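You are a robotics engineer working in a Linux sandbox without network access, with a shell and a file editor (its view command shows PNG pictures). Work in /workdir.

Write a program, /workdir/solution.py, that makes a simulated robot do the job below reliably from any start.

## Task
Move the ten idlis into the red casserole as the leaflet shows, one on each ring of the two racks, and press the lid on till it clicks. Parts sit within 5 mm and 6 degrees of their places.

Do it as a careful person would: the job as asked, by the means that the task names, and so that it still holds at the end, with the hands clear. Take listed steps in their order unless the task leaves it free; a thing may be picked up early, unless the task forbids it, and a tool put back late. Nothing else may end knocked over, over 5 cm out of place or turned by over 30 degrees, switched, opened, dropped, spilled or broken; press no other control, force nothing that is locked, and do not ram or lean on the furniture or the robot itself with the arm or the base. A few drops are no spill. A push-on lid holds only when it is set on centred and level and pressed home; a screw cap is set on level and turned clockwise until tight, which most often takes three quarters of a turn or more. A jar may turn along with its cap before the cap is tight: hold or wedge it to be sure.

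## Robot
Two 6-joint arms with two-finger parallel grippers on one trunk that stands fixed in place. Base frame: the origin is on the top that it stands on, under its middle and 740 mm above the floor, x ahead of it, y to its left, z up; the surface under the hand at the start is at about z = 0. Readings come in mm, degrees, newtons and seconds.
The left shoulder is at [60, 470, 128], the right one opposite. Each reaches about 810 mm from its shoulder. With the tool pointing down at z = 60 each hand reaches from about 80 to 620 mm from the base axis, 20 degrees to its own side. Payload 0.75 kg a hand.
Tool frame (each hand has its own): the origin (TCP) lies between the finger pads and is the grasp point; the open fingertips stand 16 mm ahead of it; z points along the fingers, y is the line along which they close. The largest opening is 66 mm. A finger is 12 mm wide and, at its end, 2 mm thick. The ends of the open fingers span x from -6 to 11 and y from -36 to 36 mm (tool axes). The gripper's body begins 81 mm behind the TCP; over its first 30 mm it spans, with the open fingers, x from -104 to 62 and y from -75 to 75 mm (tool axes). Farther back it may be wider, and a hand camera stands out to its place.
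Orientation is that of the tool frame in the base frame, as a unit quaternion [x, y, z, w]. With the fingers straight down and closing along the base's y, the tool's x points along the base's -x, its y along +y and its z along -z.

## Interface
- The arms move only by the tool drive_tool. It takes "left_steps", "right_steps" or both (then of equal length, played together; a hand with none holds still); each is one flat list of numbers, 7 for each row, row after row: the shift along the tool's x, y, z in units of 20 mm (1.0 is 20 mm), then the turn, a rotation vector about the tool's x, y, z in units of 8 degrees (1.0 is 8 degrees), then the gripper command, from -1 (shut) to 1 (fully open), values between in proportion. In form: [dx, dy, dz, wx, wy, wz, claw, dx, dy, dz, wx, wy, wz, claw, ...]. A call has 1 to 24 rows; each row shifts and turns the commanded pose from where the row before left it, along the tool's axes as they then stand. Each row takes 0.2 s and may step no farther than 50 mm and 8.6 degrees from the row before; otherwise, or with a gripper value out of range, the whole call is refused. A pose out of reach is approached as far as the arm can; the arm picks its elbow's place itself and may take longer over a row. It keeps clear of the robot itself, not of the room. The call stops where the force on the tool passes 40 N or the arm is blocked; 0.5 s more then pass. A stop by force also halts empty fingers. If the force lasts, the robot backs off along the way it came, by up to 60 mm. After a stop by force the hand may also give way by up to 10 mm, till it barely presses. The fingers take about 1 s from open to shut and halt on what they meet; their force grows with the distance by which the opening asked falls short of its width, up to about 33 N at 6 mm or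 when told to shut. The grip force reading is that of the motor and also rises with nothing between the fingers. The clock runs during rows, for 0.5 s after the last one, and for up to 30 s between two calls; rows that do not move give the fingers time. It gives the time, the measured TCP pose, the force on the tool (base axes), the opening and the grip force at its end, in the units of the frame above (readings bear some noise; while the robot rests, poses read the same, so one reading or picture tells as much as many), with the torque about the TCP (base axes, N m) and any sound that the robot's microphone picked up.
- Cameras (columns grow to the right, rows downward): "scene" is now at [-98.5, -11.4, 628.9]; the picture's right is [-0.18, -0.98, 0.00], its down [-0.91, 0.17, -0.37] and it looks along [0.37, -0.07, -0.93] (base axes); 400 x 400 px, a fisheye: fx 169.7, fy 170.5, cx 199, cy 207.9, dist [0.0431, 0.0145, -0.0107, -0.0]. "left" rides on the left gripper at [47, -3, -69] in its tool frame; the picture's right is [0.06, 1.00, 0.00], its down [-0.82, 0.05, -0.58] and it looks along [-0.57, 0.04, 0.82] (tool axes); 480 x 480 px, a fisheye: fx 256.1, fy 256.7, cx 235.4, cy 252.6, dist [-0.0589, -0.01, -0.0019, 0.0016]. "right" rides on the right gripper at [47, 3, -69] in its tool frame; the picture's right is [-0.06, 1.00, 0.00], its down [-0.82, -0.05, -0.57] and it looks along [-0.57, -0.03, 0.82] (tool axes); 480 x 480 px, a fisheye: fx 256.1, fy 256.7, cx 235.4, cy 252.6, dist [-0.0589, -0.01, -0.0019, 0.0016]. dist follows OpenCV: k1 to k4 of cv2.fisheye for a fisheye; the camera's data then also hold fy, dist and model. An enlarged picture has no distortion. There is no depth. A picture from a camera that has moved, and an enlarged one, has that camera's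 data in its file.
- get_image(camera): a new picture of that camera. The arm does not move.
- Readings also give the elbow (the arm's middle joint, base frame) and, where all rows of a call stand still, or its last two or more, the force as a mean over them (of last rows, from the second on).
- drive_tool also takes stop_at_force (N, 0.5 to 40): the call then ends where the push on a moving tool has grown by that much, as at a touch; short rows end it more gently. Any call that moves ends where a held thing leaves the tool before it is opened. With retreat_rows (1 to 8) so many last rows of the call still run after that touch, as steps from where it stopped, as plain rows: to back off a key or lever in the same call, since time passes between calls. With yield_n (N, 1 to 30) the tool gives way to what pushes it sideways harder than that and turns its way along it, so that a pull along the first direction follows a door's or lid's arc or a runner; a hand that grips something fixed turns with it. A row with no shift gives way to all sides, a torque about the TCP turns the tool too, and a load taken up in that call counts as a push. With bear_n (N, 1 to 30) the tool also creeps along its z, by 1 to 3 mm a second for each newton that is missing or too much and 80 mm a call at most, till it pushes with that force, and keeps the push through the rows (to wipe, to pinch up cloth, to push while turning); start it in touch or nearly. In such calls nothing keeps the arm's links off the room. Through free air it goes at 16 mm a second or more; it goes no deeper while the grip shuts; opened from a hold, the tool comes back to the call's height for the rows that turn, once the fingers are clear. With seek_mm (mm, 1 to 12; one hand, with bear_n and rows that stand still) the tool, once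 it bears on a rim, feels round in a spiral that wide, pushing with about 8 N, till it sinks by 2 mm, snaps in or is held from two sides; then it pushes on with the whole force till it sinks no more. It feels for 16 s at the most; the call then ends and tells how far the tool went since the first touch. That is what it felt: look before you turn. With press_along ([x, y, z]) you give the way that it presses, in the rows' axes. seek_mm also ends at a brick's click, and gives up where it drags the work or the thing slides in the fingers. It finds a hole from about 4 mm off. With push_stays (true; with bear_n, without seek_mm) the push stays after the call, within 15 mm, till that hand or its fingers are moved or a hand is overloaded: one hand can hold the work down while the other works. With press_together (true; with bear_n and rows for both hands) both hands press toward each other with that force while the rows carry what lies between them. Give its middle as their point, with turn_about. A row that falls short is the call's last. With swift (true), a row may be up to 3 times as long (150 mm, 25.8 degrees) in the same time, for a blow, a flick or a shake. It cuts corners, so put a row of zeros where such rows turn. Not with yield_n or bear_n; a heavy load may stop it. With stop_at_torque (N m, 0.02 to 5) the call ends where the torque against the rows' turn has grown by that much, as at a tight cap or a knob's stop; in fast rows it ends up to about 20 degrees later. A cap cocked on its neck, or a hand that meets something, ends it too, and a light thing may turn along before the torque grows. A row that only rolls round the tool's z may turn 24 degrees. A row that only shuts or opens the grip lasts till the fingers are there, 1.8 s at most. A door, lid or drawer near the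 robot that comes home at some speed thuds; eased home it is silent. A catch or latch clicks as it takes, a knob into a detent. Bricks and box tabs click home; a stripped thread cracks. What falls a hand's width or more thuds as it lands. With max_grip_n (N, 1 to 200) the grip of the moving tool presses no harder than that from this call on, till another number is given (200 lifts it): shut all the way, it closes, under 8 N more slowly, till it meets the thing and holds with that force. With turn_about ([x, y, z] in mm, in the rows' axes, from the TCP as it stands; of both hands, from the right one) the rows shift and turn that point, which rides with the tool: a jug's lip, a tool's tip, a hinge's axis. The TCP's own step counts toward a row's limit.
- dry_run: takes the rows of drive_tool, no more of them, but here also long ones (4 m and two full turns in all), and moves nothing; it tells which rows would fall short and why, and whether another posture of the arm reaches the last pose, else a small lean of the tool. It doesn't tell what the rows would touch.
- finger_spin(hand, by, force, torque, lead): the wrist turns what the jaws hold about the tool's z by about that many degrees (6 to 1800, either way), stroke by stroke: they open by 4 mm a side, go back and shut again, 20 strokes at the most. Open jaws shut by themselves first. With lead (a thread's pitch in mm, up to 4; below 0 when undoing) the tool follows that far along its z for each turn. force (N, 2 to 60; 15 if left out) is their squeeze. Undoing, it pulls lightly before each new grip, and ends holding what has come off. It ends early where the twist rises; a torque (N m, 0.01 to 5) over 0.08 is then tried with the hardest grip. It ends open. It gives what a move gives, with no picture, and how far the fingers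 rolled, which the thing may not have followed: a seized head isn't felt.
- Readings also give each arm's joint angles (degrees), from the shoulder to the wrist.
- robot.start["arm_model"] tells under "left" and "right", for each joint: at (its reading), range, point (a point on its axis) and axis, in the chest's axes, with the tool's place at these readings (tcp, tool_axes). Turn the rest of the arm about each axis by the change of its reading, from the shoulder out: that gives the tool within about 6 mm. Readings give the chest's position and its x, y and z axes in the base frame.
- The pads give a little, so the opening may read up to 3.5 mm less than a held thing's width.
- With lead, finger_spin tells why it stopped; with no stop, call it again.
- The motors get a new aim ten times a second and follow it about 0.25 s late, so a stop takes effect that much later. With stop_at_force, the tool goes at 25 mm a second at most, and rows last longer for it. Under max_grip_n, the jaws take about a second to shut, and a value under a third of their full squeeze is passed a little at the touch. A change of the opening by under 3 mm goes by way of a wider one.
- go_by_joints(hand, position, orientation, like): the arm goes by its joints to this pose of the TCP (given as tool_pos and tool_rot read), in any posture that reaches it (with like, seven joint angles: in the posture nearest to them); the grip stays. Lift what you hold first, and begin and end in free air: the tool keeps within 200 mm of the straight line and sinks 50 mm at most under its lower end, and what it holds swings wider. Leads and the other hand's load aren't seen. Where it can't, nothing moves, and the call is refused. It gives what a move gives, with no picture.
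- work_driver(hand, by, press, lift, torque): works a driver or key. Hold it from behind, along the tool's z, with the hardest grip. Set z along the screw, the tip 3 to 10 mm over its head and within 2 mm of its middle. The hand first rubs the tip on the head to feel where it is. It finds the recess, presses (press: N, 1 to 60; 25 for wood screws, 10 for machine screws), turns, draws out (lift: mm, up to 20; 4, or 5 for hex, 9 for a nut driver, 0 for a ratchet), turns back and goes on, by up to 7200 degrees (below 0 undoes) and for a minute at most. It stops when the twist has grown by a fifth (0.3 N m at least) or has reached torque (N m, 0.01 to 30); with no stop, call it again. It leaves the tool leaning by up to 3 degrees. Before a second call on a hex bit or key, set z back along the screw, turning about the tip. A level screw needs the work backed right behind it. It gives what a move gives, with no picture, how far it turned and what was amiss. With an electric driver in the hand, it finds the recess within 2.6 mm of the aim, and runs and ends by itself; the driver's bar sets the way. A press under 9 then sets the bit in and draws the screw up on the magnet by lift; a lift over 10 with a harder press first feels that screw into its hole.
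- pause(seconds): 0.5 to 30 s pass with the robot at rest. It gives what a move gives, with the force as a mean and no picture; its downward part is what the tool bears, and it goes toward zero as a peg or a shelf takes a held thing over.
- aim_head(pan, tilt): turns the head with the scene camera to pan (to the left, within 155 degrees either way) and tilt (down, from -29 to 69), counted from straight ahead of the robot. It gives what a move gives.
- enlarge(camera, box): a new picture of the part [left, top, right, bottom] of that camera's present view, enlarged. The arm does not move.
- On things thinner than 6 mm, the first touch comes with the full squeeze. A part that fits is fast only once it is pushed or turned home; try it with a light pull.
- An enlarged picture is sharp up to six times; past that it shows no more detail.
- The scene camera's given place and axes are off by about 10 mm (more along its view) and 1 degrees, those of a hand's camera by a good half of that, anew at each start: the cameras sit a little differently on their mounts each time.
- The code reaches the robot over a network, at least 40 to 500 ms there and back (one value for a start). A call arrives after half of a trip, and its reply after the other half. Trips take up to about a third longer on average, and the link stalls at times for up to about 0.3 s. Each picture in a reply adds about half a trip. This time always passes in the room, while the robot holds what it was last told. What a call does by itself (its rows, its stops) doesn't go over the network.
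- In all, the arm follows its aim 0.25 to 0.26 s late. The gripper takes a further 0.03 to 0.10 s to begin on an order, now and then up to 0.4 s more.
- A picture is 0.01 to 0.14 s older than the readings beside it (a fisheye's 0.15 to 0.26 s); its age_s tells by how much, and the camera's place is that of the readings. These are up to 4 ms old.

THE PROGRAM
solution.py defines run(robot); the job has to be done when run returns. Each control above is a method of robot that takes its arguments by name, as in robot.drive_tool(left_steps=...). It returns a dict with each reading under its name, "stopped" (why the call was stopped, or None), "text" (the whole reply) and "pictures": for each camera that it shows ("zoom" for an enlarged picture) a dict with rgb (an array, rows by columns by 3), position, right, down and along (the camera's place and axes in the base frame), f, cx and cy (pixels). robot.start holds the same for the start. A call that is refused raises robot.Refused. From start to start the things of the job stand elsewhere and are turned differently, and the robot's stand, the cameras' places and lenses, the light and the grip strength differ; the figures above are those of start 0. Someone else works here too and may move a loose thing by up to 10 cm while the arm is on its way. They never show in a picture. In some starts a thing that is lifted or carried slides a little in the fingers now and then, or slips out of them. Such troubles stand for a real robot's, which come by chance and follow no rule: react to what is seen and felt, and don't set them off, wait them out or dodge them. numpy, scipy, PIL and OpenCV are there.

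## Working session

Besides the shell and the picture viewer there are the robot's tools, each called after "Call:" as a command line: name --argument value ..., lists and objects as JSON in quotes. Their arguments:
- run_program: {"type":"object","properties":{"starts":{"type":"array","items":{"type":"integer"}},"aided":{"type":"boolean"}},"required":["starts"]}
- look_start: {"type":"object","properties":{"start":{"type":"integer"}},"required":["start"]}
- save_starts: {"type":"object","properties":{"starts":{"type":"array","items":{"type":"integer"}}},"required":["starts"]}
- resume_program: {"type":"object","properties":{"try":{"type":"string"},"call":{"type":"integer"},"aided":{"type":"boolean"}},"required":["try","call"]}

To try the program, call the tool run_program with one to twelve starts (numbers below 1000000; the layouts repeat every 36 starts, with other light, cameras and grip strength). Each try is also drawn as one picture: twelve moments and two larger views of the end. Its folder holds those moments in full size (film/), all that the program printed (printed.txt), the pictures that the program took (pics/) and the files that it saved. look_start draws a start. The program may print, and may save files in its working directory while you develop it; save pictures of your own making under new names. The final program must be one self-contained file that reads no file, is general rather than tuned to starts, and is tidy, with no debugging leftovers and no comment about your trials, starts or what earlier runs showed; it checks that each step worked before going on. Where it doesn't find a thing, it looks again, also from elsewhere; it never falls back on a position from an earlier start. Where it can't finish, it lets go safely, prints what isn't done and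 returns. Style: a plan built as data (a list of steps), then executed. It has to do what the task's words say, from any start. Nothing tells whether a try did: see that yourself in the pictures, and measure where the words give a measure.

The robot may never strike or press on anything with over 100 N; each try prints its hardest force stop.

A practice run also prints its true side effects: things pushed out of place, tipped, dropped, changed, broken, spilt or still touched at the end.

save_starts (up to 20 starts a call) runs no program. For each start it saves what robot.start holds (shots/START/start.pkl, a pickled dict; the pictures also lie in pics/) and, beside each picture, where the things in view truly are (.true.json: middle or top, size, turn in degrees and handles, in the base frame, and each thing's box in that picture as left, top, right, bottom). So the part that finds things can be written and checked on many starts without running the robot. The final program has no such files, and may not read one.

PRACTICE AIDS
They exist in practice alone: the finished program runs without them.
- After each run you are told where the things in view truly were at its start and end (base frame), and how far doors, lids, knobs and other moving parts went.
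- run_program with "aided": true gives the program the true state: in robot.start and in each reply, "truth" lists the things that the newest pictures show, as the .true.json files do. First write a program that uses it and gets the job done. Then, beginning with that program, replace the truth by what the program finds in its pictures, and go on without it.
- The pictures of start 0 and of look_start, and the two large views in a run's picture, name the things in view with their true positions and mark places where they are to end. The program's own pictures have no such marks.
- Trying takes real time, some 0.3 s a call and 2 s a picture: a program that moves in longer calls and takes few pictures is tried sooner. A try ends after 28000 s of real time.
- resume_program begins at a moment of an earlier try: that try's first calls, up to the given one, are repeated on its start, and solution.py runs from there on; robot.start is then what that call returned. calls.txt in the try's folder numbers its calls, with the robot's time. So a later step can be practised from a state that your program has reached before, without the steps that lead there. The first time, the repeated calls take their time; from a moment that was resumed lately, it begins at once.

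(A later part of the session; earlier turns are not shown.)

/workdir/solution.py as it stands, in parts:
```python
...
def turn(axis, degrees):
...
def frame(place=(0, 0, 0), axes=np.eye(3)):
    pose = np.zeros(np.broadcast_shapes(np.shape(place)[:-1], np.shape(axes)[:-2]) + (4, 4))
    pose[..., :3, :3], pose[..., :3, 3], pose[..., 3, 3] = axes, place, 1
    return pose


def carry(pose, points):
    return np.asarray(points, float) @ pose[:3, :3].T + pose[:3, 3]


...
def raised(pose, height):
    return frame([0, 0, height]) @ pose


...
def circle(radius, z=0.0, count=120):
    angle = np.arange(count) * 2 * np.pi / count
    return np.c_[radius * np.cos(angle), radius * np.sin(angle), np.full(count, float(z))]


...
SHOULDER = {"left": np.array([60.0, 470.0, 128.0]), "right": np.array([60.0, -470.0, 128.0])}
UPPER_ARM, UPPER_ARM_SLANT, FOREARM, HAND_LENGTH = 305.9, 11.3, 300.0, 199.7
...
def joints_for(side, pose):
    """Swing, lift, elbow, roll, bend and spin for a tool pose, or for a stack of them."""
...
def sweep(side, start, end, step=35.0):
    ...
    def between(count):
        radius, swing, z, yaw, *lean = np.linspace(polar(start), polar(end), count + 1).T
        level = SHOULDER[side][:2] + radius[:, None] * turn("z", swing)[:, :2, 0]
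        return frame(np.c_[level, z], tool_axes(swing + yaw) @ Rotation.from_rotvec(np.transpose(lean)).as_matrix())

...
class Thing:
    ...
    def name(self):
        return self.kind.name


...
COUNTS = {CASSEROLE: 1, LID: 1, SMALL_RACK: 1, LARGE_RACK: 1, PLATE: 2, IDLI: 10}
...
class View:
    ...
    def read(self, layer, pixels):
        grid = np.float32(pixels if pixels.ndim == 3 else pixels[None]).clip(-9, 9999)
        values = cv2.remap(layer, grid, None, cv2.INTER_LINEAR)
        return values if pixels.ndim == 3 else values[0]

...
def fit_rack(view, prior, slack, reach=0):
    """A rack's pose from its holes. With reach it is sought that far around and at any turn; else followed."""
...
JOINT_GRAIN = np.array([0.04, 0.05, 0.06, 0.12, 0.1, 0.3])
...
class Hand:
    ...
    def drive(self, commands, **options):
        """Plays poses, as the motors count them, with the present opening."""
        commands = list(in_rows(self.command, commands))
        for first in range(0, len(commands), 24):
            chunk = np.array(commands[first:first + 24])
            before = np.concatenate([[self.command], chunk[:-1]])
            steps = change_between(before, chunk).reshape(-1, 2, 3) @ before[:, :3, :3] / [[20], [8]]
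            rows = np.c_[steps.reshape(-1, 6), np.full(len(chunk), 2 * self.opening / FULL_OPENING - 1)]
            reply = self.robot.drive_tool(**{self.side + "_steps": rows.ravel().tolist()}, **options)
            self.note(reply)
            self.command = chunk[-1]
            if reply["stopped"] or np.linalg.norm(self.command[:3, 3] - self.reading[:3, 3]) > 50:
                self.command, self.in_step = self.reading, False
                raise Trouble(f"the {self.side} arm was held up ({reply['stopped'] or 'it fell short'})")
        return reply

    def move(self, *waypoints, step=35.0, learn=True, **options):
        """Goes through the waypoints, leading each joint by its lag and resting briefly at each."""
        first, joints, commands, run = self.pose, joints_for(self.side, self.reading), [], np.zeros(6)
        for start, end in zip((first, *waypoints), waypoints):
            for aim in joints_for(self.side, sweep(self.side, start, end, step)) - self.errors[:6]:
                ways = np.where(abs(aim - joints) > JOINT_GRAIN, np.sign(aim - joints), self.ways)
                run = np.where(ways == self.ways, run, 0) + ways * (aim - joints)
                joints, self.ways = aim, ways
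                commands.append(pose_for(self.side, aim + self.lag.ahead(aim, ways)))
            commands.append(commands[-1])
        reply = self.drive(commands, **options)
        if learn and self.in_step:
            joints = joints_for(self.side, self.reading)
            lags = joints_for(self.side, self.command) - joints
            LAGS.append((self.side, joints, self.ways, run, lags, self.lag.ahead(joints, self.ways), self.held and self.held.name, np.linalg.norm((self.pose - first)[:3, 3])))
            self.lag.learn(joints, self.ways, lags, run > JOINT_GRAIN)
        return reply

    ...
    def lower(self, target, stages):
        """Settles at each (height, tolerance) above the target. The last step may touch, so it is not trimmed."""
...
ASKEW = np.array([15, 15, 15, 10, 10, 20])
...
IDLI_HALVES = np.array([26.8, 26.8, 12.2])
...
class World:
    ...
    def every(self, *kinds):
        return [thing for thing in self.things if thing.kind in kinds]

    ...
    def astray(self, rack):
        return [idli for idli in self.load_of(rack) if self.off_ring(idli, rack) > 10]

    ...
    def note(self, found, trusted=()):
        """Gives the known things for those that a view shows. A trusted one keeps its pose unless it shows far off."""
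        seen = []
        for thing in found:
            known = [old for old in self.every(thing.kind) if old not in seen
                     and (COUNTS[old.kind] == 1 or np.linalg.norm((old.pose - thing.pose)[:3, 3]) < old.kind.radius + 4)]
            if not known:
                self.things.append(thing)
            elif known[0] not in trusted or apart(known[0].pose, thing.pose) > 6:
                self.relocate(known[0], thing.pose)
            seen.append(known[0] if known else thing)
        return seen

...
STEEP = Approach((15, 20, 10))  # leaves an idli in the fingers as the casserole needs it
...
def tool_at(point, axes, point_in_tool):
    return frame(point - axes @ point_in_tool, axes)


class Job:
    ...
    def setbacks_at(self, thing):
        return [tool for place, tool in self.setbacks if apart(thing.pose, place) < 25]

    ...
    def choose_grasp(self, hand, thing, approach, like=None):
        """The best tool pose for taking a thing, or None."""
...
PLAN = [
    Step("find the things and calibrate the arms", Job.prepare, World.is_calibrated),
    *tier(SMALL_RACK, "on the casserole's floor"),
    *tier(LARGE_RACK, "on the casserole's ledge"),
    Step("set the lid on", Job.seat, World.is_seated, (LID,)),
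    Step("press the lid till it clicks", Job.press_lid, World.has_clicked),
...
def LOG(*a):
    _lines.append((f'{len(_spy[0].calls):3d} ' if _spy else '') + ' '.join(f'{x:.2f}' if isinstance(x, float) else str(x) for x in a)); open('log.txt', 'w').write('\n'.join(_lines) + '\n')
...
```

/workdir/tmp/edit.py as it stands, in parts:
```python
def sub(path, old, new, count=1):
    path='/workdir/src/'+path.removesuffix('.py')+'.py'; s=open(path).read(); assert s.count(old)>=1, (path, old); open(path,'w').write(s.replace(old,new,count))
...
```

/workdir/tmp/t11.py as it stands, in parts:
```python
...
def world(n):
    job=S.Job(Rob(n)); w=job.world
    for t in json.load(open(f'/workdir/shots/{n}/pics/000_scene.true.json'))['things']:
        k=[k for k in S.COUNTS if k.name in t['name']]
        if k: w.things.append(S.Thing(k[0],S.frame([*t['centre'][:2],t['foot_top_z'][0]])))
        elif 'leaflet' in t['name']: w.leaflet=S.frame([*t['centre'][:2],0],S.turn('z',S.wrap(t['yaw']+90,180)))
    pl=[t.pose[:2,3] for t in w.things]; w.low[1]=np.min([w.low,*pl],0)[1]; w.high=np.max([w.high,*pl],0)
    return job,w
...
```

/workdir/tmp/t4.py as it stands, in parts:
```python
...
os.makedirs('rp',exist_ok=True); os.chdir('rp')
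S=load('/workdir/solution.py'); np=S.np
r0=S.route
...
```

```bash
cd /workdir && cat src/job.py; cat tmp/main.py tmp/dbg.py
```

```text
# ---------------------------------------------------------------- the work

PAD = np.array([4.0, 0.0, 8.0])  # where a thing's grasp point lies in the tool frame
YAWS = np.arange(-170.0, 171.0, 10.0)


class Approach(NamedTuple):
    """How a hand may come at a thing: its leans (the best first), the height it looks from and the room it needs."""
    pitches: tuple
    hover: float = 60.0
    least_gap: float = 1.5


BY_KNOB = Approach((10, 5, 17, 24, 30))
BY_KNOB_CRAMPED = Approach((10, *range(-35, 46, 5)), least_gap=-2.0)
STEEP = Approach((15, 20, 10))  # leaves an idli in the fingers as the casserole needs it
LEANING = Approach((15, 24, 6, 32, 39, 45))
CRAMPED = Approach((15, *range(-15, 56, 5)), 42.0, -2.0)

# For each kind: the height above its place at which it arrives, then the (height, tolerance) of each halt below that.
DESCENTS = {IDLI: (100, [(27, 1.5), (6, 1.0)]),
            SMALL_RACK: (125, [(86, 2.0), (48, 1.0), (28, 1.2), (8, 1.2)]),
            LARGE_RACK: (90, [(50, 1.0), (28, 1.2), (8, 1.2)]),
            LID: (65, [(15, 1.0)])}


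def tool_at(point, axes, point_in_tool):
    return frame(point - axes @ point_in_tool, axes)


class Job:
    def __init__(self, robot):
        self.robot, self.world = robot, World(robot)
        self.left, self.right = self.world.hands
        self.setbacks = []  # where taking hold has failed: the thing's pose and the tool's
        self.dropped = None  # a rack or the lid, as it was when it slipped out of the fingers

    # ---- getting about

    def park(self, hand):
        if apart(hand.pose, hand.rest) > 40 or hand.pose[2, 3] < hand.rest[2, 3] - 40:
            hand.move(*route(self.world, hand, hand.rest))
        if not hand.in_step:
            hand.start_afresh(hand.rest)

    def travel(self, hand, target):
        """Goes to a pose with the other hand out of the way, and makes sure of the casserole before coming down."""
        self.park(self.left if hand is self.right else self.right)
        waypoints = route(self.world, hand, target)
        hand.move(*waypoints)
        near = any(apart(target, pot.pose) < 320 for pot in self.world.every(CASSEROLE))
        if near and (hand.held or target[2, 3] < 150) and self.world.casserole_moved():
            raise Trouble("the casserole has been moved")
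        if waypoints[-1][2, 3] > target[2, 3]:
            hand.move(target)

    def vantage(self, hand, pose, distance, turned=0.0, least_gap=15):
        """A tool pose from which the hand camera looks down on a place, or None."""
        yaw, pitch = np.meshgrid(np.arange(-150.0, 151, 15), np.arange(0.0, 46, 9))
        poses = tool_at(pose[:3, 3], tool_axes(bearing(hand.side, pose[:3, 3]) + yaw, pitch), [15, 0, distance])
        return best_pose(self.world, hand, poses, abs(yaw - turned) / 60 + pitch / 20, least_gap=least_gap)

    def view_of(self, pose, distance, turned=0.0):
        """A hand's view of a place, or None if neither hand gets there."""
        for hand in (self.right, self.left):
            vantage = self.vantage(hand, pose, distance, turned)
            if vantage is not None:
                self.travel(hand, vantage)
                return hand.look()
        return None

    # ---- getting to know the table and the robot's own errors

    def overview(self):
        for hand in self.world.hands:
            self.park(hand)
        return self.world.head.look()

    def prepare(self):
        world = self.world
        for hand in world.hands:
            hand.errors = np.zeros_like(hand.errors)
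            hand.start_afresh(hand.rest)
        world.head.errors, world.things = np.zeros_like(world.head.errors), []
        world.head.aim()
        world.survey(world.head.look())
        idlis = [thing for thing in world.every(IDLI) if self.vantage(self.left, thing.pose, 150, 0, 35) is not None]
        spread = sorted(idlis, key=lambda thing: apart(thing.pose, self.left.rest))[:1]
        while len(spread) < min(4, len(idlis)):
            spread.append(max(idlis, key=lambda thing: min(apart(thing.pose, other.pose) for other in spread)))
        looks = [(self.left, thing, 150, turned) for thing, turned in zip(spread, (0, 60, 0, -60))]
        looks += [(self.left, thing, 110, -90) for thing in spread[:1]]
        looks += [(self.right, thing, distance, turned) for kind, distance, turned in (
            (LID, 200, 0), (LARGE_RACK, 150, 0), (SMALL_RACK, 130, -75), (SMALL_RACK, 170, 60), (CASSEROLE, 230, 0))
            for thing in world.every(kind)]
        views = []
        for hand, thing, distance, turned in looks:
            vantage = self.vantage(hand, thing.pose, distance, turned, 35)
            if vantage is not None:
                self.travel(hand, vantage)
                views.append(hand.look())
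        world.calibrate(self.overview(), views)

    def view_into_casserole(self, distance=195, turned=0.0):
        view = self.view_of(self.find(CASSEROLE).pose, distance, turned)
        if view is None:
            raise Trouble("the casserole is out of reach")
        return view

    def inspect(self):
        self.world.look_into(self.view_into_casserole())

    def search(self):
        """Looks over the table from one place after another, and yields before and after each look."""
        world = self.world
        yield
        world.survey(self.overview())
        yield
        for hand in world.hands:
            aside = self.vantage(hand, frame([260, 0.3 * SHOULDER[hand.side][1], 0]), 230)
            if aside is not None:
                self.travel(hand, aside)
                world.survey(world.head.look())
                yield
        grid = [frame([x, y, 0]) for y in np.linspace(world.high[1], world.low[1], 7)
                for x in np.linspace(world.low[0], world.high[0], 3)]
        for place in world.round_casserole(170) + grid:
            view = self.view_of(place, 190)
            for kind, total in COUNTS.items():
                if view and (kind is IDLI or len(world.every(kind)) < total):
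                    world.take_in(view, kind, place, 180)
            yield

    def find(self, kind):
        for _ in self.search():
            if self.world.every(kind):
                break
        return self.world.the(kind)

    # ---- taking hold

    def setbacks_at(self, thing):
        return [tool for place, tool in self.setbacks if apart(thing.pose, place) < 25]

    def reluctance(self, thing, axes):
        """A cost for those turns of the tool at which taking a thing has failed."""
        return sum(2 * np.exp(-np.square(axes - tool[:3, :3]).sum(axis=(-1, -2))) for tool in self.setbacks_at(thing))

    def choose_grasp(self, hand, thing, approach, like=None):
        """The best tool pose for taking a thing, or None."""
        yaw, pitch, lift = np.meshgrid(YAWS, approach.pitches, (0, 2.5, 5) if thing.kind is IDLI else (0,))
        axes = tool_axes(bearing(hand.side, thing.pose[:3, 3]) + yaw, pitch)
        if tilt_of(thing.pose) > (14 if thing.kind is IDLI else 4):
            axes = thing.pose[:3, :3] @ turn("z", -heading_of(thing.pose)) @ axes
        poses = tool_at(carry(thing.pose, thing.kind.grasp_point) + lift[..., None] * [0, 0, 1], axes, PAD)
        costs = abs(yaw) / 200 + abs(pitch - approach.pitches[0]) / 20 + lift / 4
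        costs = costs + 5 * abs(axes[..., 2, 1]) + self.reluctance(thing, axes)
        if like is not None:
            costs = costs + 1.5 * (abs(axes - like[:3, :3]).max(axis=(-1, -2)) > 0.06)
        return best_pose(self.world, hand, poses, costs, np.linspace(0, approach.hover, 4), thing, approach.least_gap)

    def reach_for(self, hand, thing, approach):
        """Brings the open hand just above a thing, following it if it is moved, and gives the pose for the grasp."""
        grasp = self.choose_grasp(hand, thing, approach)
        for _ in range(4):
            if grasp is None:
                self.world.things.remove(thing)  # to be sought anew
                raise Trouble(f"the {hand.side} hand has no room to take the {thing.name}")
            self.travel(hand, raised(grasp, approach.hover))
            self.world.locate(hand.look(), thing)
            aimed, grasp = grasp, self.choose_grasp(hand, thing, approach, like=grasp)
            if grasp is not None and (abs(change_between(aimed, grasp)) < [12, 12, 12, 4, 4, 4]).all():
                hand.settle(raised(grasp, 26), 2.5)
                view = hand.look()
                pose = follow(view, thing.kind, thing.pose, SEATED * [1, 1, 0.5, 1, 1, 1])
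                if pose is not None and apart(pose, thing.pose) < 4:
                    shift = frame((slid(view, thing.kind, pose, thing.pose[2, 3]) - thing.pose)[:3, 3])
                    thing.pose = shift @ thing.pose
                    return shift @ grasp
        raise Trouble(f"the {thing.name} does not stay where it is seen")

    def close_on(self, hand, thing):
        hand.set_opening(0, max_grip_n=thing.kind.grip_force)
        LOG("grasp", thing.name, hand.side, hand.width, tilt_of(hand.pose))
        if not hand.grips(thing.kind):
            hand.set_opening(FULL_OPENING)
            raise Trouble(f"the {hand.side} hand does not get hold of the {thing.name}")
        hand.held, hand.hold = thing, np.linalg.inv(hand.pose) @ thing.pose

    def pick(self, hand, thing, approach):
        world = self.world
        try:
            hand.lower(self.reach_for(hand, thing, approach), [(7, 1.5)])
            self.close_on(hand, thing)
        except Trouble:
            self.setbacks.append((thing.pose, hand.pose))
            raise
        world.most_idlis = max(world.most_idlis, len(world.every(IDLI)))
        world.things.remove(thing)
        hand.move(*lift_off(world, hand), step=12)
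        self.check_hold(hand)

    def check_hold(self, hand):
        """Measures how the thing lies in the fingers; gives the view that it used."""
        view, kind = hand.look(), hand.held.kind
        if not hand.grips(kind):
            raise Trouble(f"the {kind.name} has slipped out of the {hand.side} hand")
        slack = np.array([5, 5, 5, 5, 5, 5] if kind in RACKS else [5, 5, 5, 1, 1, 1])
        before = view.tool @ hand.hold
        pose = follow(view, kind, before, slack)
        if pose is not None:
            rise = (pose - before)[2, 3]
            if kind is IDLI and abs(rise) < 3.5:  # this much may be due to the idli's own size
                pose = slid(view, kind, pose, before[2, 3] + 0.45 * rise)
            hand.hold = np.linalg.inv(view.tool) @ pose
        LOG("hold", hand.width, carry(hand.hold, kind.grasp_point), OFF(self.robot, kind, view.tool @ hand.hold), kind is not IDLI and (round(tilt_of(view.tool @ hand.hold), 1), [t['tilt'] for t in truths(self.robot) if kind.name in t['name']]) or '')
        return view

    # ---- setting down

    def choose_release(self, hand, place, hover):
        """The best tool pose that sets the held thing upright on a place, or None."""
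        kind = hand.held.kind
        yaw, tipped = np.meshgrid(np.arange(0.0, 360, 72 if kind in RACKS else 6),
                                  (-20, -10, -5, 0, 5, 10) if kind is IDLI else (0,))
        axes = turn("z", yaw) @ hand.hold[:3, :3].T @ turn("y", -tipped)
        headings = np.degrees(np.arctan2(-axes[..., 0, 1], axes[..., 1, 1]))
        costs = abs(wrap(headings - bearing(hand.side, place[:3, 3]))) / 200 + abs(tipped) / 5
        poses = tool_at(carry(place, kind.grasp_point), axes, carry(hand.hold, kind.grasp_point))
        return best_pose(self.world, hand, poses, costs, (0, 20, 40, hover))

    def let_go(self, hand, height):
        """Opens the fingers and draws them straight up; gives the thing that they held."""
        thing, release = hand.held, hand.pose
        thing.pose, hand.held = release @ hand.hold, None
        self.world.things.append(thing)
        hand.set_opening(FULL_OPENING)
        LOG("   opened", (hand.pose - release)[:3, 3])
        hand.move(raised(release, 24), raised(release, height), step=15)
        return thing

    def free_spots(self, hand):
        """Clear places on the table for the held thing that the right hand reaches too, the best first."""
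        (near, right), (far, left) = self.world.low, self.world.high
        x, y = np.mgrid[near:far:15, right:left:15].reshape(2, -1)
        spots = frame(np.c_[x, y, np.zeros_like(x)])
        room = gaps(self.world, spots, np.array([[0, 0, 1.0]]))[:, 1:].min(axis=1) - hand.held.kind.radius
        reach = np.max([np.hypot(x - SHOULDER[side][0], y - SHOULDER[side][1]) for side in (hand.side, "right")], axis=0)
        merit = np.where((room > 8) & (reach < 620), np.minimum(room, 65) - abs(reach - 380) / 10, -np.inf)
        while np.isfinite(merit.max()):
            best = merit.argmax()
            yield spots[best]
            merit[np.hypot(x - x[best], y - y[best]) < 40] = -np.inf

    def set_aside(self, hand):
        """Puts the held thing down on the table, if possible where the right hand can take it again."""
        for choosy in (True, False):
            for spot in self.free_spots(hand):
                release = self.choose_release(hand, raised(spot, 2.5), 40)
                if release is None or choosy and self.choose_grasp(self.right, Thing(hand.held.kind, spot), STEEP) is None:
                    continue
                self.travel(hand, raised(release, 40))
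                try:
                    return hand.lower(release, [(10, 3.0)])
                finally:  # also if it has met the table a little early
                    if (hand.pose - release)[2, 3] < 12:
                        thing = self.let_go(hand, 50)
                        thing.pose = level(thing.pose, 0)
        raise Trouble(f"there is no room on the table for the {hand.held.name}")

    def carry_to(self, hand, place):
        """Brings the held thing above a place in the casserole; gives the view from there."""
        hover, _ = DESCENTS[hand.held.kind]
        release = self.choose_release(hand, place, hover)
        if release is None:
            raise Trouble(f"the {hand.side} hand has no room to put the {hand.held.name} in")
        self.travel(hand, raised(release, hover))
        return self.check_hold(hand)

    def put_in(self, hand, place):
        """Lowers the held thing from above onto a place in the casserole and leaves it there."""
        kind, axes = hand.held.kind, hand.pose[:3, :3]
        if kind is not IDLI:
            yaw = heading_of(hand.pose @ hand.hold)
            axes = turn("z", yaw - (wrap(yaw, 72) if kind in RACKS else 0)) @ hand.hold[:3, :3].T
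        hover, stages = DESCENTS[kind]
        hand.lower(tool_at(carry(raised(place, 1.5), kind.grasp_point), axes, carry(hand.hold, kind.grasp_point)), stages)
        return self.let_go(hand, hover)

    # ---- the plan's steps

    def seat(self, kind):
        """Sets a rack or the lid into its place in the casserole."""
        world, hand = self.world, self.right
        if world.inside(self.find(kind)) or self.choose_grasp(hand, world.the(kind), BY_KNOB) is None:
            self.pick(hand, world.the(kind), BY_KNOB_CRAMPED)
            self.set_aside(hand)
        self.inspect()
        if not all(world.bears(rack.kind, len(RINGS)) for rack in world.racks_inside()):
            raise Trouble("an idli is not on its ring")
        self.pick(hand, self.find(kind), BY_KNOB)
        self.carry_to(hand, world.seat(kind))
        thing = self.put_in(hand, world.seat(kind))
        world.locate(hand.look(), thing)
        LOG("SEATED", kind.name, change_between(world.seat(kind), thing.pose), world.is_seated(kind))

    def empty_rings(self, rack, leave_out=None):
        others = [idli for idli in self.world.load_of(rack) if idli is not leave_out]
        rings = {number: frame(ring) for number, ring in enumerate(carry(rack.pose, RINGS))}
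        return {number: ring for number, ring in rings.items() if all(apart(ring, idli.pose) > 55 for idli in others)}

    def next_idli(self, rack):
        """The idli to be put in next, with the hand and the approach that can take it."""
        world = self.world
        for _ in self.search():
            strays = [idli for idli in world.load_of(rack) if world.off_ring(idli, rack) >= ON_RING]
            idlis = strays or [idli for idli in world.outside(IDLI) if len(self.setbacks_at(idli)) < 6]
            idlis.sort(key=lambda idli: (len(self.setbacks_at(idli)), apart(idli.pose, frame([150, -50, 0]))))
            for ways in ([(self.right, STEEP), (self.left, LEANING), (self.right, LEANING)],
                         [(self.left, CRAMPED), (self.right, CRAMPED)]):
                for idli, (hand, approach) in itertools.product(idlis, ways):
                    if self.choose_grasp(hand, idli, approach) is not None:
                        return idli, hand, approach
        raise Trouble("no idli is to be seen within reach")

    def fish_out(self, rack):
        """Seeks an idli that has fallen into the casserole and lifts it out. Tells whether there was one."""
        world, hand = self.world, self.right
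        views = [self.view_into_casserole(185, turned) for turned in (0, 115, -115)]
        laid = [idli for idli in world.load_of(rack) if idli not in world.astray(rack)]
        bare = RINGS[bare_rings(fit_rack(views[0], rack.pose, SEATED))]
        middle = seek_fallen(views, rack.pose @ frame([0, 0, RACK_THICKNESS]), laid, bare)
        idli = None if middle is None else Thing(IDLI, frame(middle[:3, 3] - [0, 0, IDLI.radius]))
        if idli is None or len(self.setbacks_at(idli)) > 3:
            world.most_idlis = 0
            return False
        for known in world.astray(rack):
            if apart(known.pose, middle) < IDLI.radius:
                world.things.remove(known)
        yaw, pitch, lift = np.meshgrid(YAWS, np.arange(-20.0, 46, 5), (-8, -4, 0, 4))
        axes = tool_axes(bearing(hand.side, middle[:3, 3]) + yaw, pitch)
        costs = 8 * abs(axes[..., 1] @ middle[:3, 2]) + abs(pitch) / 20 + lift / 8 + self.reluctance(idli, axes)
        poses = tool_at(middle[:3, 3] + lift[..., None] * [0, 0, 1], axes, PAD)
        grasp = best_pose(world, hand, poses, costs, np.linspace(0, 100, 5), least_gap=-4)
        self.setbacks.append((idli.pose, hand.pose if grasp is None else grasp))
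        if grasp is None:
            raise Trouble("there is no room to take the idli that has fallen into the casserole")
        LOG("   fish", OFF(self.robot, IDLI, raised(frame(middle[:3, 3]), -12)), tilt_of(grasp), grasp[:3, 1] @ middle[:3, 2], np.sort(gaps(world, grasp[None], hand_points(FULL_OPENING))[0])[:3])
        self.travel(hand, raised(grasp, 100))
        hand.lower(grasp, [(45, 2.0), (10, 2.0)])
        self.close_on(hand, idli)
        hand.move(raised(hand.pose, 100), step=12)
        if not hand.grips(IDLI):
            raise Trouble("the idli has slipped back into the casserole")
        self.set_aside(hand)
        self.inspect()
        return True

    def lay_idli(self, kind, _count):
        """Puts one more idli on a ring of this rack."""
        world, hand, rack = self.world, self.right, self.world.the(kind)
        awkward = any(self.setbacks_at(idli) or self.choose_grasp(hand, idli, STEEP) is None for idli in world.astray(rack))
        if (awkward or len(world.every(IDLI)) < world.most_idlis) and self.fish_out(rack):
            return
        idli, bringer, approach = self.next_idli(rack)
        if approach is not STEEP:
            self.pick(bringer, idli, approach)
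            self.set_aside(bringer)
        self.pick(hand, idli, STEEP)
        rings = self.empty_rings(rack)
        order = sorted(rings, key=lambda number: apart(rings[number], hand.pose))
        order = [number for number in order if self.choose_release(hand, rings[number], DESCENTS[IDLI][0]) is not None]
        if not order:
            raise Trouble(f"no ring of the {rack.name} is free and within reach")
        if order[0] not in world.follow_rack(self.carry_to(hand, rings[order[0]]), rack):
            raise Trouble(f"the ring of the {rack.name} is not to be seen where it was")
        self.put_in(hand, frame(carry(rack.pose, RINGS[order[0]])))
        world.locate(hand.look(), idli)
        LOG("LAID", world.off_ring(idli, rack), OFF(self.robot, IDLI, idli.pose), OFF(self.robot, rack.kind, rack.pose))

    def press_lid(self):
        """Presses on the lid's knob with the shut fingertips."""
        world, hand, lid = self.world, self.right, self.world.the(LID)
        yaw, pitch = np.meshgrid(YAWS, (0, 7, 14, 21))
        poses = tool_at(carry(lid.pose, KNOB_TOP), tool_axes(heading_of(hand.pose) + yaw, pitch), FINGERTIPS[:3, 3])
        top = best_pose(world, hand, poses, abs(yaw) / 100 + pitch / 20, (0, 60), leave_out=lid)
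        if top is None:
            raise Trouble("the lid's knob is out of reach")
        self.travel(hand, raised(top, 50))
        world.locate(hand.look(), lid)
        if not world.is_seated(LID):
            raise Trouble("the lid is not centred on the casserole")
        hand.set_opening(0)
        hand.lower(tool_at(carry(lid.pose, KNOB_TOP + [0, 0, 3]), top[:3, :3], FINGERTIPS[:3, 3]), [(10, 1.5)])
        for force in (26, 30):
            if not world.has_clicked():
                hand.press(force)
        hand.back_off(45)
        hand.set_opening(FULL_OPENING)
        if not world.has_clicked():
            self.pick(hand, lid, BY_KNOB)
            self.set_aside(hand)
            raise Trouble("the lid did not click")

    # ---- after a mishap, and at the end

    def clear_hands(self):
        """Brings both hands to rest, open; what they still hold goes onto the table."""
        world, reply = self.world, self.robot.pause(seconds=1.5)
        for hand in world.hands:
            hand.note(reply)
            if hand.held and not hand.grips(hand.held.kind):
                if hand.held.kind is not IDLI:
                    self.dropped = Thing(hand.held.kind, hand.pose @ hand.hold)
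                hand.held = None
        for hand in world.hands:
            self.park(hand)
            if not hand.held and hand.opening < FULL_OPENING:
                hand.set_opening(FULL_OPENING)
        for hand in world.hands:
            if hand.held:
                world.survey(world.head.look())
                self.set_aside(hand)
                self.park(hand)

    def retrieve(self, kind, around):
        """Seeks a dropped rack or lid from high above. If it has come to rest on something, it is lifted off."""
        world = self.world
        for place in (level(around, 0), *sorted(world.round_casserole(190), key=lambda place: apart(place, around))):
            view = self.view_of(place, 255)
            pose = view and seek_askew(view, kind, place, 120, 36)
            if pose is not None:
                world.things = [thing for thing in world.things if thing.kind is not kind] + [Thing(kind, pose)]
                LOG("   retrieve", pose[:3, 3], tilt_of(pose), OFF(self.robot, kind, pose), [t['tilt'] for t in truths(self.robot) if kind.name in t['name']])
                if tilt_of(pose) > 3 or pose[2, 3] > 6:
                    self.pick(self.right, world.the(kind), BY_KNOB_CRAMPED)
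                    self.set_aside(self.right)
                return

    def recover(self):
        self.clear_hands()
        if self.world.calibrated:
            self.world.survey(self.overview())
            if self.dropped:
                self.retrieve(self.dropped.kind, self.dropped.pose)
                self.dropped = None
            self.inspect()


# ---------------------------------------------------------------- the plan

class Step(NamedTuple):
    title: str
    action: Callable   # a method of Job
    goal: Callable     # a method of World that tells whether the step is done
    details: tuple = ()


def tier(kind, where):
    return [Step(f"set the {kind.name} {where}", Job.seat, World.is_seated, (kind,)),
            *[Step(f"lay idli {count} of 5 on the {kind.name}", Job.lay_idli, World.bears, (kind, count))
              for count in range(1, 6)]]


PLAN = [
    Step("find the things and calibrate the arms", Job.prepare, World.is_calibrated),
    *tier(SMALL_RACK, "on the casserole's floor"),
    *tier(LARGE_RACK, "on the casserole's ledge"),
    Step("set the lid on", Job.seat, World.is_seated, (LID,)),
    Step("press the lid till it clicks", Job.press_lid, World.has_clicked),
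]
ATTEMPTS = 20  # for each step, counting the recoveries in between


def undone(world):
    return [step for step in PLAN if not step.goal(world, *step.details)]


def run(robot):
    """Always works on the first step whose goal is not met, so that whatever has come undone is done again."""
    job, attempts, upset = Job(robot), Counter(), False
    LOG(START(job))
    while undone(job.world) and attempts[undone(job.world)[0]] < ATTEMPTS:
        step = undone(job.world)[0]
        attempts[step] += 1
        try:
            if upset:
                job.recover()
            else:
                LOG("STEP", step.title, NOW(robot))
                step.action(job, *step.details)
            upset = False
        except (Trouble, robot.Refused) as trouble:
            print(f"While trying to {step.title}: {trouble}")
            LOG("TROUBLE", trouble)
            upset = True
    for _ in range(3):
        try:
            job.clear_hands()
            break
        except (Trouble, robot.Refused) as trouble:
            print(f"While clearing the hands: {trouble}")
    for step in undone(job.world):
        print(f"Not done: {step.title}")
_run = run
def run(robot):
    robot = Spy(robot)
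    try:
        _run(robot)
    except Exception:
        import traceback; print(traceback.format_exc()[-900:])
    print(NOW(robot), len(robot.calls), 'calls')
    DUMP(robot)


import pickle, time
np.set_printoptions(suppress=True, linewidth=200, precision=1)
_lines = []; LAGS = []; WALL = []; NOTES = []; _spy = []
def LOG(*a):
    _lines.append((f'{len(_spy[0].calls):3d} ' if _spy else '') + ' '.join(f'{x:.2f}' if isinstance(x, float) else str(x) for x in a)); open('log.txt', 'w').write('\n'.join(_lines) + '\n')
_HALF = {'idli': 12, 'small rack': 15.5, 'large rack': 15.5, 'lid': 27, 'casserole': 45, 'steamer plate': 17}
def truths(robot):
    t = getattr(robot, 'truth', None) or []
    if isinstance(t, dict): t = [x for v in t.values() for x in v]
    return t
def OFF(robot, kind, pose):
    c = carry(pose, [0, 0, _HALF[kind.name]])
    d = [c - np.array(t['centre']) for t in truths(robot) if kind.name in t['name']]
    return 'off ' + str(min(d, key=np.linalg.norm)) if d else ''
class Spy:
    def __init__(self, robot): self._r = robot; self.start = robot.start; self.Refused = robot.Refused; self.calls = []; self.truth = robot.start.get('truth'); _spy.append(self)
    def __getattr__(self, name):
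        def call(**k):
            t0 = time.time(); r = getattr(self._r, name)(**k); self.calls.append((name, k, r)); WALL.append((name, t0, time.time()))
            if r.get('truth'): self.truth = r['truth']
            odd = [(x, r[x]) for x in r if not x.startswith(('left_', 'right_', 'chest', 'head', 'time', 'text', 'truth', 'pictures', 'stopped', 'taken')) and 'allow a turn' not in x and 'times;' not in x and 'stops so far' not in x]
            if odd or r.get('stopped'): LOG('ODD', name, r.get('stopped'), odd)
            return r
        return call

def DUMP(robot):
    pickle.dump(LAGS, open('lags.pkl', 'wb')); pickle.dump((WALL, NOTES), open('wall.pkl', 'wb')); pickle.dump((robot.start, robot.calls), open('calls.pkl', 'wb'))
def NOW(robot): return f"t={[r['time'] for _, _, r in robot.calls if 'time' in r][-1]:.0f}" if robot.calls else ''
def START(job): JOBS.append(job); return 'start'
JOBS = []
```

```bash
cd /workdir && cp -r src old/src_033 && cat > tmp/final.py <<'EOF'
"""Builds the clean solution.py from src/ and checks it for leftovers."""
import ast, re, builtins, sys
order = "geo kinds view hand sight fallen calib world plan job".split()
text = open('/workdir/src/head.txt').read() + ''.join(open(f'/workdir/src/{n}.py').read() for n in order)
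lines = [l for l in text.split('\n') if not re.match(r'\s*(LOG\(|LAGS\.append\()', l)]
text = '\n'.join(lines).rstrip('\n') + '\n'
text = re.sub(r'\n{4,}', '\n\n\n', text)
tree = ast.parse(text)
# unused locals / names
loads = {n.id for n in ast.walk(tree) if isinstance(n, ast.Name) and isinstance(n.ctx, ast.Load)}
attrs = {n.attr for n in ast.walk(tree) if isinstance(n, ast.Attribute) and isinstance(n.ctx, ast.Load)}
for node in ast.walk(tree):
    if isinstance(node, ast.FunctionDef):
        st = {n.id for n in ast.walk(node) if isinstance(n, ast.Name) and isinstance(n.ctx, ast.Store)} | {a.arg for a in node.args.args}
        ld = {n.id for n in ast.walk(node) if isinstance(n, ast.Name) and isinstance(n.ctx, ast.Load)}
        un = [s for s in st - ld if not s.startswith('_') and s != 'self']
        if un: print('unused in', node.name, un)
        if node.name not in loads | attrs and not node.name.startswith('__') and node.name != 'run': print('unused function', node.name)
    if isinstance(node, ast.Attribute) and isinstance(node.ctx, ast.Store) and node.attr not in attrs: print('unused attr', node.attr)
defined = set(dir(builtins))
for node in ast.walk(tree):
    if isinstance(node, ast.Name) and isinstance(node.ctx, ast.Store): defined.add(node.id)
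    elif isinstance(node, (ast.FunctionDef, ast.ClassDef)): defined.add(node.name)
    elif isinstance(node, ast.arg): defined.add(node.arg)
    elif isinstance(node, ast.ExceptHandler) and node.name: defined.add(node.name)
    elif isinstance(node, (ast.Import, ast.ImportFrom)):
        for a in node.names:
            defined.add(a.asname or a.name)
            if (a.asname or a.name) not in loads: print('unused import', a.name)
print('undefined', loads - defined)
for node in tree.body:
    if isinstance(node, ast.Assign):
        for n in ast.walk(node.targets[0]):
            if isinstance(n, ast.Name) and n.id not in loads: print('unused global', n.id)
print('long lines', [(i + 1, len(l)) for i, l in enumerate(text.split('\n')) if len(l) > 120])
open(sys.argv[1] if len(sys.argv) > 1 else '/workdir/solution.py', 'w').write(text)
print(len(text.split('\n')), 'lines')
EOF
cat > src/head.txt <<'EOF'
"""Packs ten idlis into the red casserole on its two racks and presses the lid on.

The head camera finds the things; pictures from the hands then show how far the arms' readings are off, and guide
every grasp and every release. The right hand fills the casserole, the left one brings it the idlis that it cannot
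reach. PLAN, at the end of the file, lists the steps, each with the goal by which it is checked.
"""
EOF
python tmp/final.py tmp/clean.py
```

```text
undefined set()
long lines [(497, 125), (764, 126), (814, 123), (819, 122), (865, 121), (905, 122), (1093, 121), (1256, 124), (1349, 123), (1599, 121), (1611, 123), (1638, 122), (1711, 124)]
1849 lines
```

```bash
cd /workdir && awk 'length > 120 {print NR": "$0}' tmp/clean.py; cat tmp/edit.py
```

```text
497:         reach = UPPER_ARM * np.sin(np.radians(joints[1] + UPPER_ARM_SLANT)) + FOREARM * np.sin(np.radians(joints[1:3].sum()))
764:         fits = sorted((fit_rack(view, plane, ASKEW, reach) for plane in planes), key=lambda fit: -fit.shown * fit.matched)[:3]
814: IDLI_SKIN = IDLI_HALVES * np.vstack([circle(np.cos(angle), np.sin(angle), 12) for angle in np.radians(range(-90, 91, 22))])
819:     """For each guess (x, y and two of lean), the pose of the middle of an idli that rests on a face or on other idlis."""
865:     places = np.array([place for place in itertools.product(np.arange(-98, 99, 3.5), repeat=2) if np.hypot(*place) < 99])
905:         return np.clip(view.read(blurred, pixels - width * across) - view.read(blurred, pixels + width * across), -1, 1.5)
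1093:                      and (COUNTS[old.kind] == 1 or np.linalg.norm((old.pose - thing.pose)[:3, 3]) < old.kind.radius + 4)]
1256:         if max(west - middle_x, middle_x - east, south - middle_y, middle_y - north, lowest - top + outer) > outer + within:
1349:                 near_ends = [clear[i] - 1 + 0.2 * np.linalg.norm(path[:, :3, 3] - path[i, :3, 3], axis=1) for i in (0, -1)]
1599:         reach = np.max([np.hypot(x - SHOULDER[side][0], y - SHOULDER[side][1]) for side in (hand.side, "right")], axis=0)
1611:                 if release is None or choosy and self.choose_grasp(self.right, Thing(hand.held.kind, spot), STEEP) is None:
1638:         hand.lower(tool_at(carry(raised(place, 1.5), kind.grasp_point), axes, carry(hand.hold, kind.grasp_point)), stages)
1711:         awkward = any(self.setbacks_at(idli) or self.choose_grasp(hand, idli, STEEP) is None for idli in world.astray(rack))
def sub(path, old, new, count=1):
    path='/workdir/src/'+path.removesuffix('.py')+'.py'; s=open(path).read(); assert s.count(old)>=1, (path, old); open(path,'w').write(s.replace(old,new,count))
def span(path, start, end, new):
    path='/workdir/src/'+path.removesuffix('.py')+'.py'; s=open(path).read(); a=s.index(start); b=s.index(end,a) if end else len(s); open(path,'w').write(s[:a]+new+s[b:])
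```

```bash
cd /workdir/tmp && cat > e40.py <<'EOF'
from edit import *
sub('hand', """        reach = UPPER_ARM * np.sin(np.radians(joints[1] + UPPER_ARM_SLANT)) + FOREARM * np.sin(np.radians(joints[1:3].sum()))
""", """        reach = np.sin(np.radians([joints[1] + UPPER_ARM_SLANT, joints[1] + joints[2]])) @ [UPPER_ARM, FOREARM]
""")
sub('sight', """        fits = sorted((fit_rack(view, plane, ASKEW, reach) for plane in planes), key=lambda fit: -fit.shown * fit.matched)[:3]
""", """        fits = [fit_rack(view, plane, ASKEW, reach) for plane in planes]
        fits = sorted(fits, key=lambda fit: -fit.shown * fit.matched)[:3]
""")
sub('fallen', """IDLI_SKIN = IDLI_HALVES * np.vstack([circle(np.cos(angle), np.sin(angle), 12) for angle in np.radians(range(-90, 91, 22))])
""", """IDLI_SKIN = IDLI_HALVES * np.vstack([circle(np.cos(angle), np.sin(angle), 12)
                                     for angle in np.radians(range(-90, 91, 22))])
""")
sub('fallen', "For each guess (x, y and two of lean), the pose of the middle of an idli that rests on a face or on other idlis.",
    "For each guess (x, y and two of lean), the pose of the middle of an idli resting on a face or on others.")
sub('fallen', """    places = np.array([place for place in itertools.product(np.arange(-98, 99, 3.5), repeat=2) if np.hypot(*place) < 99])
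""", """    places = np.array(list(itertools.product(np.arange(-98, 99, 3.5), repeat=2)))
    places = places[np.hypot(*places.T) < 99]
""")
sub('calib', """        return np.clip(view.read(blurred, pixels - width * across) - view.read(blurred, pixels + width * across), -1, 1.5)
""", """        inner, outer = view.read(blurred, pixels - width * across), view.read(blurred, pixels + width * across)
        return np.clip(inner - outer, -1, 1.5)
""")
sub('world', """            known = [old for old in self.every(thing.kind) if old not in seen
                     and (COUNTS[old.kind] == 1 or np.linalg.norm((old.pose - thing.pose)[:3, 3]) < old.kind.radius + 4)]
""", """            within = np.inf if COUNTS[thing.kind] == 1 else thing.kind.radius + 4
            known = [old for old in self.every(thing.kind)
                     if old not in seen and np.linalg.norm((old.pose - thing.pose)[:3, 3]) < within]
""")
sub('plan', """        if max(west - middle_x, middle_x - east, south - middle_y, middle_y - north, lowest - top + outer) > outer + within:
""", """        if max(max(west - middle_x, middle_x - east, south - middle_y, middle_y - north) - outer, lowest - top) > within:
""".replace("        if max(max(west - middle_x, middle_x - east, south - middle_y, middle_y - north) - outer, lowest - top) > within:\n",
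"""        beside = max(west - middle_x, middle_x - east, south - middle_y, middle_y - north) - outer
        if max(beside, lowest - top) > within:
"""))
sub('plan', """                near_ends = [clear[i] - 1 + 0.2 * np.linalg.norm(path[:, :3, 3] - path[i, :3, 3], axis=1) for i in (0, -1)]
""", """                near_ends = [clear[end] - 1 + 0.2 * np.linalg.norm((path - path[end])[:, :3, 3], axis=1)
                             for end in (0, -1)]
""")
sub('job', """        reach = np.max([np.hypot(x - SHOULDER[side][0], y - SHOULDER[side][1]) for side in (hand.side, "right")], axis=0)
""", """        reach = np.maximum(*(np.hypot(x - SHOULDER[side][0], y - SHOULDER[side][1]) for side in (hand.side, "right")))
""")
sub('job', """                if release is None or choosy and self.choose_grasp(self.right, Thing(hand.held.kind, spot), STEEP) is None:
""", """                there = Thing(hand.held.kind, spot)
                if release is None or choosy and self.choose_grasp(self.right, there, STEEP) is None:
""")
sub('job', """        hand.lower(tool_at(carry(raised(place, 1.5), kind.grasp_point), axes, carry(hand.hold, kind.grasp_point)), stages)
""", """        release = tool_at(carry(raised(place, 1.5), kind.grasp_point), axes, carry(hand.hold, kind.grasp_point))
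        hand.lower(release, stages)
""")
sub('job', """        awkward = any(self.setbacks_at(idli) or self.choose_grasp(hand, idli, STEEP) is None for idli in world.astray(rack))
""", """        awkward = any(self.setbacks_at(idli) or self.choose_grasp(hand, idli, STEEP) is None
                      for idli in world.astray(rack))
""")
sub('hand', """        first, joints, commands, run = self.pose, joints_for(self.side, self.reading), [], np.zeros(6)
""", """        first, joints, commands = self.pose, joints_for(self.side, self.reading), []
        stretch = np.zeros(6)  # how far each joint has gone since it last turned back
""")
sub('hand', "run = np.where(ways == self.ways, run, 0)", "stretch = np.where(ways == self.ways, stretch, 0)")
sub('hand', "self.ways, run, lags", "self.ways, stretch, lags")
sub('hand', "lags, run > JOINT_GRAIN", "lags, stretch > JOINT_GRAIN")
sub('geo', """        level = SHOULDER[side][:2] + radius[:, None] * turn("z", swing)[:, :2, 0]
        return frame(np.c_[level, z],""", """        xy = SHOULDER[side][:2] + radius[:, None] * turn("z", swing)[:, :2, 0]
        return frame(np.c_[xy, z],""")
sub('job', """ATTEMPTS = 20  # for each step, counting the recoveries in between
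""", """ATTEMPTS = 20  # for each step, counting the recoveries in between
MISHAPS = (Trouble, LookupError, ValueError, cv2.error)  # the last three: a picture that makes no sense
""")
sub('job', "except (Trouble, robot.Refused) as trouble:", "except (*MISHAPS, robot.Refused) as trouble:", 2)
EOF
python e40.py && cd .. && python tmp/final.py && grep -n "reply = self.drive\|return reply" solution.py && grep -n "\.move(.*)\[\|= hand.move\|= self.move\|= self.drive\|= hand.drive" solution.py; sed -n '/    def move/,/    def settle/p' solution.py; tail -45 solution.py
```

```text
undefined set()
long lines []
1861 lines
588:        return reply
601:        reply = self.drive(commands, **options)
606:        return reply
601:        reply = self.drive(commands, **options)
    def move(self, *waypoints, step=35.0, learn=True, **options):
        """Goes through the waypoints, leading each joint by its lag and resting briefly at each."""
        first, joints, commands = self.pose, joints_for(self.side, self.reading), []
        stretch = np.zeros(6)  # how far each joint has gone since it last turned back
        for start, end in zip((first, *waypoints), waypoints):
            for aim in joints_for(self.side, sweep(self.side, start, end, step)) - self.errors[:6]:
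                ways = np.where(abs(aim - joints) > JOINT_GRAIN, np.sign(aim - joints), self.ways)
                stretch = np.where(ways == self.ways, stretch, 0) + ways * (aim - joints)
                joints, self.ways = aim, ways
                commands.append(pose_for(self.side, aim + self.lag.ahead(aim, ways)))
            commands.append(commands[-1])
        reply = self.drive(commands, **options)
        if learn and self.in_step:
            joints = joints_for(self.side, self.reading)
            lags = joints_for(self.side, self.command) - joints
            self.lag.learn(joints, self.ways, lags, stretch > JOINT_GRAIN)
        return reply

    def settle(self, target, aside):

def tier(kind, where):
    return [Step(f"set the {kind.name} {where}", Job.seat, World.is_seated, (kind,)),
            *[Step(f"lay idli {count} of 5 on the {kind.name}", Job.lay_idli, World.bears, (kind, count))
              for count in range(1, 6)]]


PLAN = [
    Step("find the things and calibrate the arms", Job.prepare, World.is_calibrated),
    *tier(SMALL_RACK, "on the casserole's floor"),
    *tier(LARGE_RACK, "on the casserole's ledge"),
    Step("set the lid on", Job.seat, World.is_seated, (LID,)),
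    Step("press the lid till it clicks", Job.press_lid, World.has_clicked),
]
ATTEMPTS = 20  # for each step, counting the recoveries in between
MISHAPS = (Trouble, LookupError, ValueError, cv2.error)  # the last three: a picture that makes no sense


def undone(world):
    return [step for step in PLAN if not step.goal(world, *step.details)]


def run(robot):
    """Always works on the first step whose goal is not met, so that whatever has come undone is done again."""
    job, attempts, upset = Job(robot), Counter(), False
    while undone(job.world) and attempts[undone(job.world)[0]] < ATTEMPTS:
        step = undone(job.world)[0]
        attempts[step] += 1
        try:
            if upset:
                job.recover()
            else:
                step.action(job, *step.details)
            upset = False
        except (*MISHAPS, robot.Refused) as trouble:
            print(f"While trying to {step.title}: {trouble}")
            upset = True
    for _ in range(3):
        try:
            job.clear_hands()
            break
        except (*MISHAPS, robot.Refused) as trouble:
            print(f"While clearing the hands: {trouble}")
    for step in undone(job.world):
        print(f"Not done: {step.title}")
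```

```bash
cd /workdir/tmp && cat > e41.py <<'EOF'
from edit import *
sub('hand', """ or 'it fell short'})")
        return reply
""", """ or 'it fell short'})")
""")
sub('hand', "        reply = self.drive(commands, **options)\n", "        self.drive(commands, **options)\n")
sub('hand', """lags, stretch > JOINT_GRAIN)
        return reply
""", """lags, stretch > JOINT_GRAIN)
""")
EOF
python e41.py && cd .. && python tmp/final.py && python -c "import solution; print(len(solution.PLAN))" && grep -n -i "start\b\|trial\|run\b\|truth\|open(\|LOG\|debug\|pickle" solution.py | head -40; cp solution.py old/final_a.py
```

```text
undefined set()
long lines []
1859 lines
15
137:def sweep(side, start, end, step=35.0):
138:    """Poses from start to end that circle the shoulder and keep the tool's lean while it turns."""
145:        radius, swing, z, yaw, *lean = np.linspace(polar(start), polar(end), count + 1).T
376:    grey = np.log(view.read(view.rgb.mean(axis=2), pixels) + 8)
378:    around = cv2.morphologyEx(fine, cv2.MORPH_CLOSE, cv2.getStructuringElement(cv2.MORPH_ELLIPSE, (11, 11)))
476:def in_rows(start, poses):
479:        change = change_between(start, pose)
481:        yield from (nudged(start, change * (row + 1) / count) for row in range(count))
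482:        start = pose
528:        self.note(robot.start)
530:        self.mount = self.given_mount = np.linalg.inv(self.reading) @ View(robot.start["pictures"][side]).pose
593:        for start, end in zip((first, *waypoints), waypoints):
594:            for aim in joints_for(self.side, sweep(self.side, start, end, step)) - self.errors[:6]:
736:    dents = cv2.morphologyEx(np.log(view.read(view.layer(kind.tint), pixels) + 8), cv2.MORPH_BLACKHAT, np.ones((5, 5)))
791:    half, layer = LEAFLET_WIDTH / 2, np.log(cv2.GaussianBlur(view.layer(BRIGHT), (0, 0), 1.0) + 8)
833:    grey = np.log(view.layer(IDLI.tint) + 8)
834:    spots = np.float32(cv2.morphologyEx(grey, cv2.MORPH_BLACKHAT, np.ones((5, 5))) > 0.08)
891:    points = np.vstack([np.linspace(start, end, count + 1)[1:] for start, end, count in FINGER_EDGES])
892:    ahead = points + np.vstack([np.tile(0.1 * unit(np.subtract(end, start)), (count, 1))
893:                                for start, end, count in FINGER_EDGES])
1339:    start, points = hand.pose, laden_points(hand)
1340:    for margin, wary in ((20, apart(start, target) > 30), (20, False), (10, False), (4, False)):
1342:            up, down = way_up(hand, start, height), way_up(hand, target, height)[::-1]
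1357:                    return corners if height > start[2, 3] else corners[1:]
1836:def run(robot):
```

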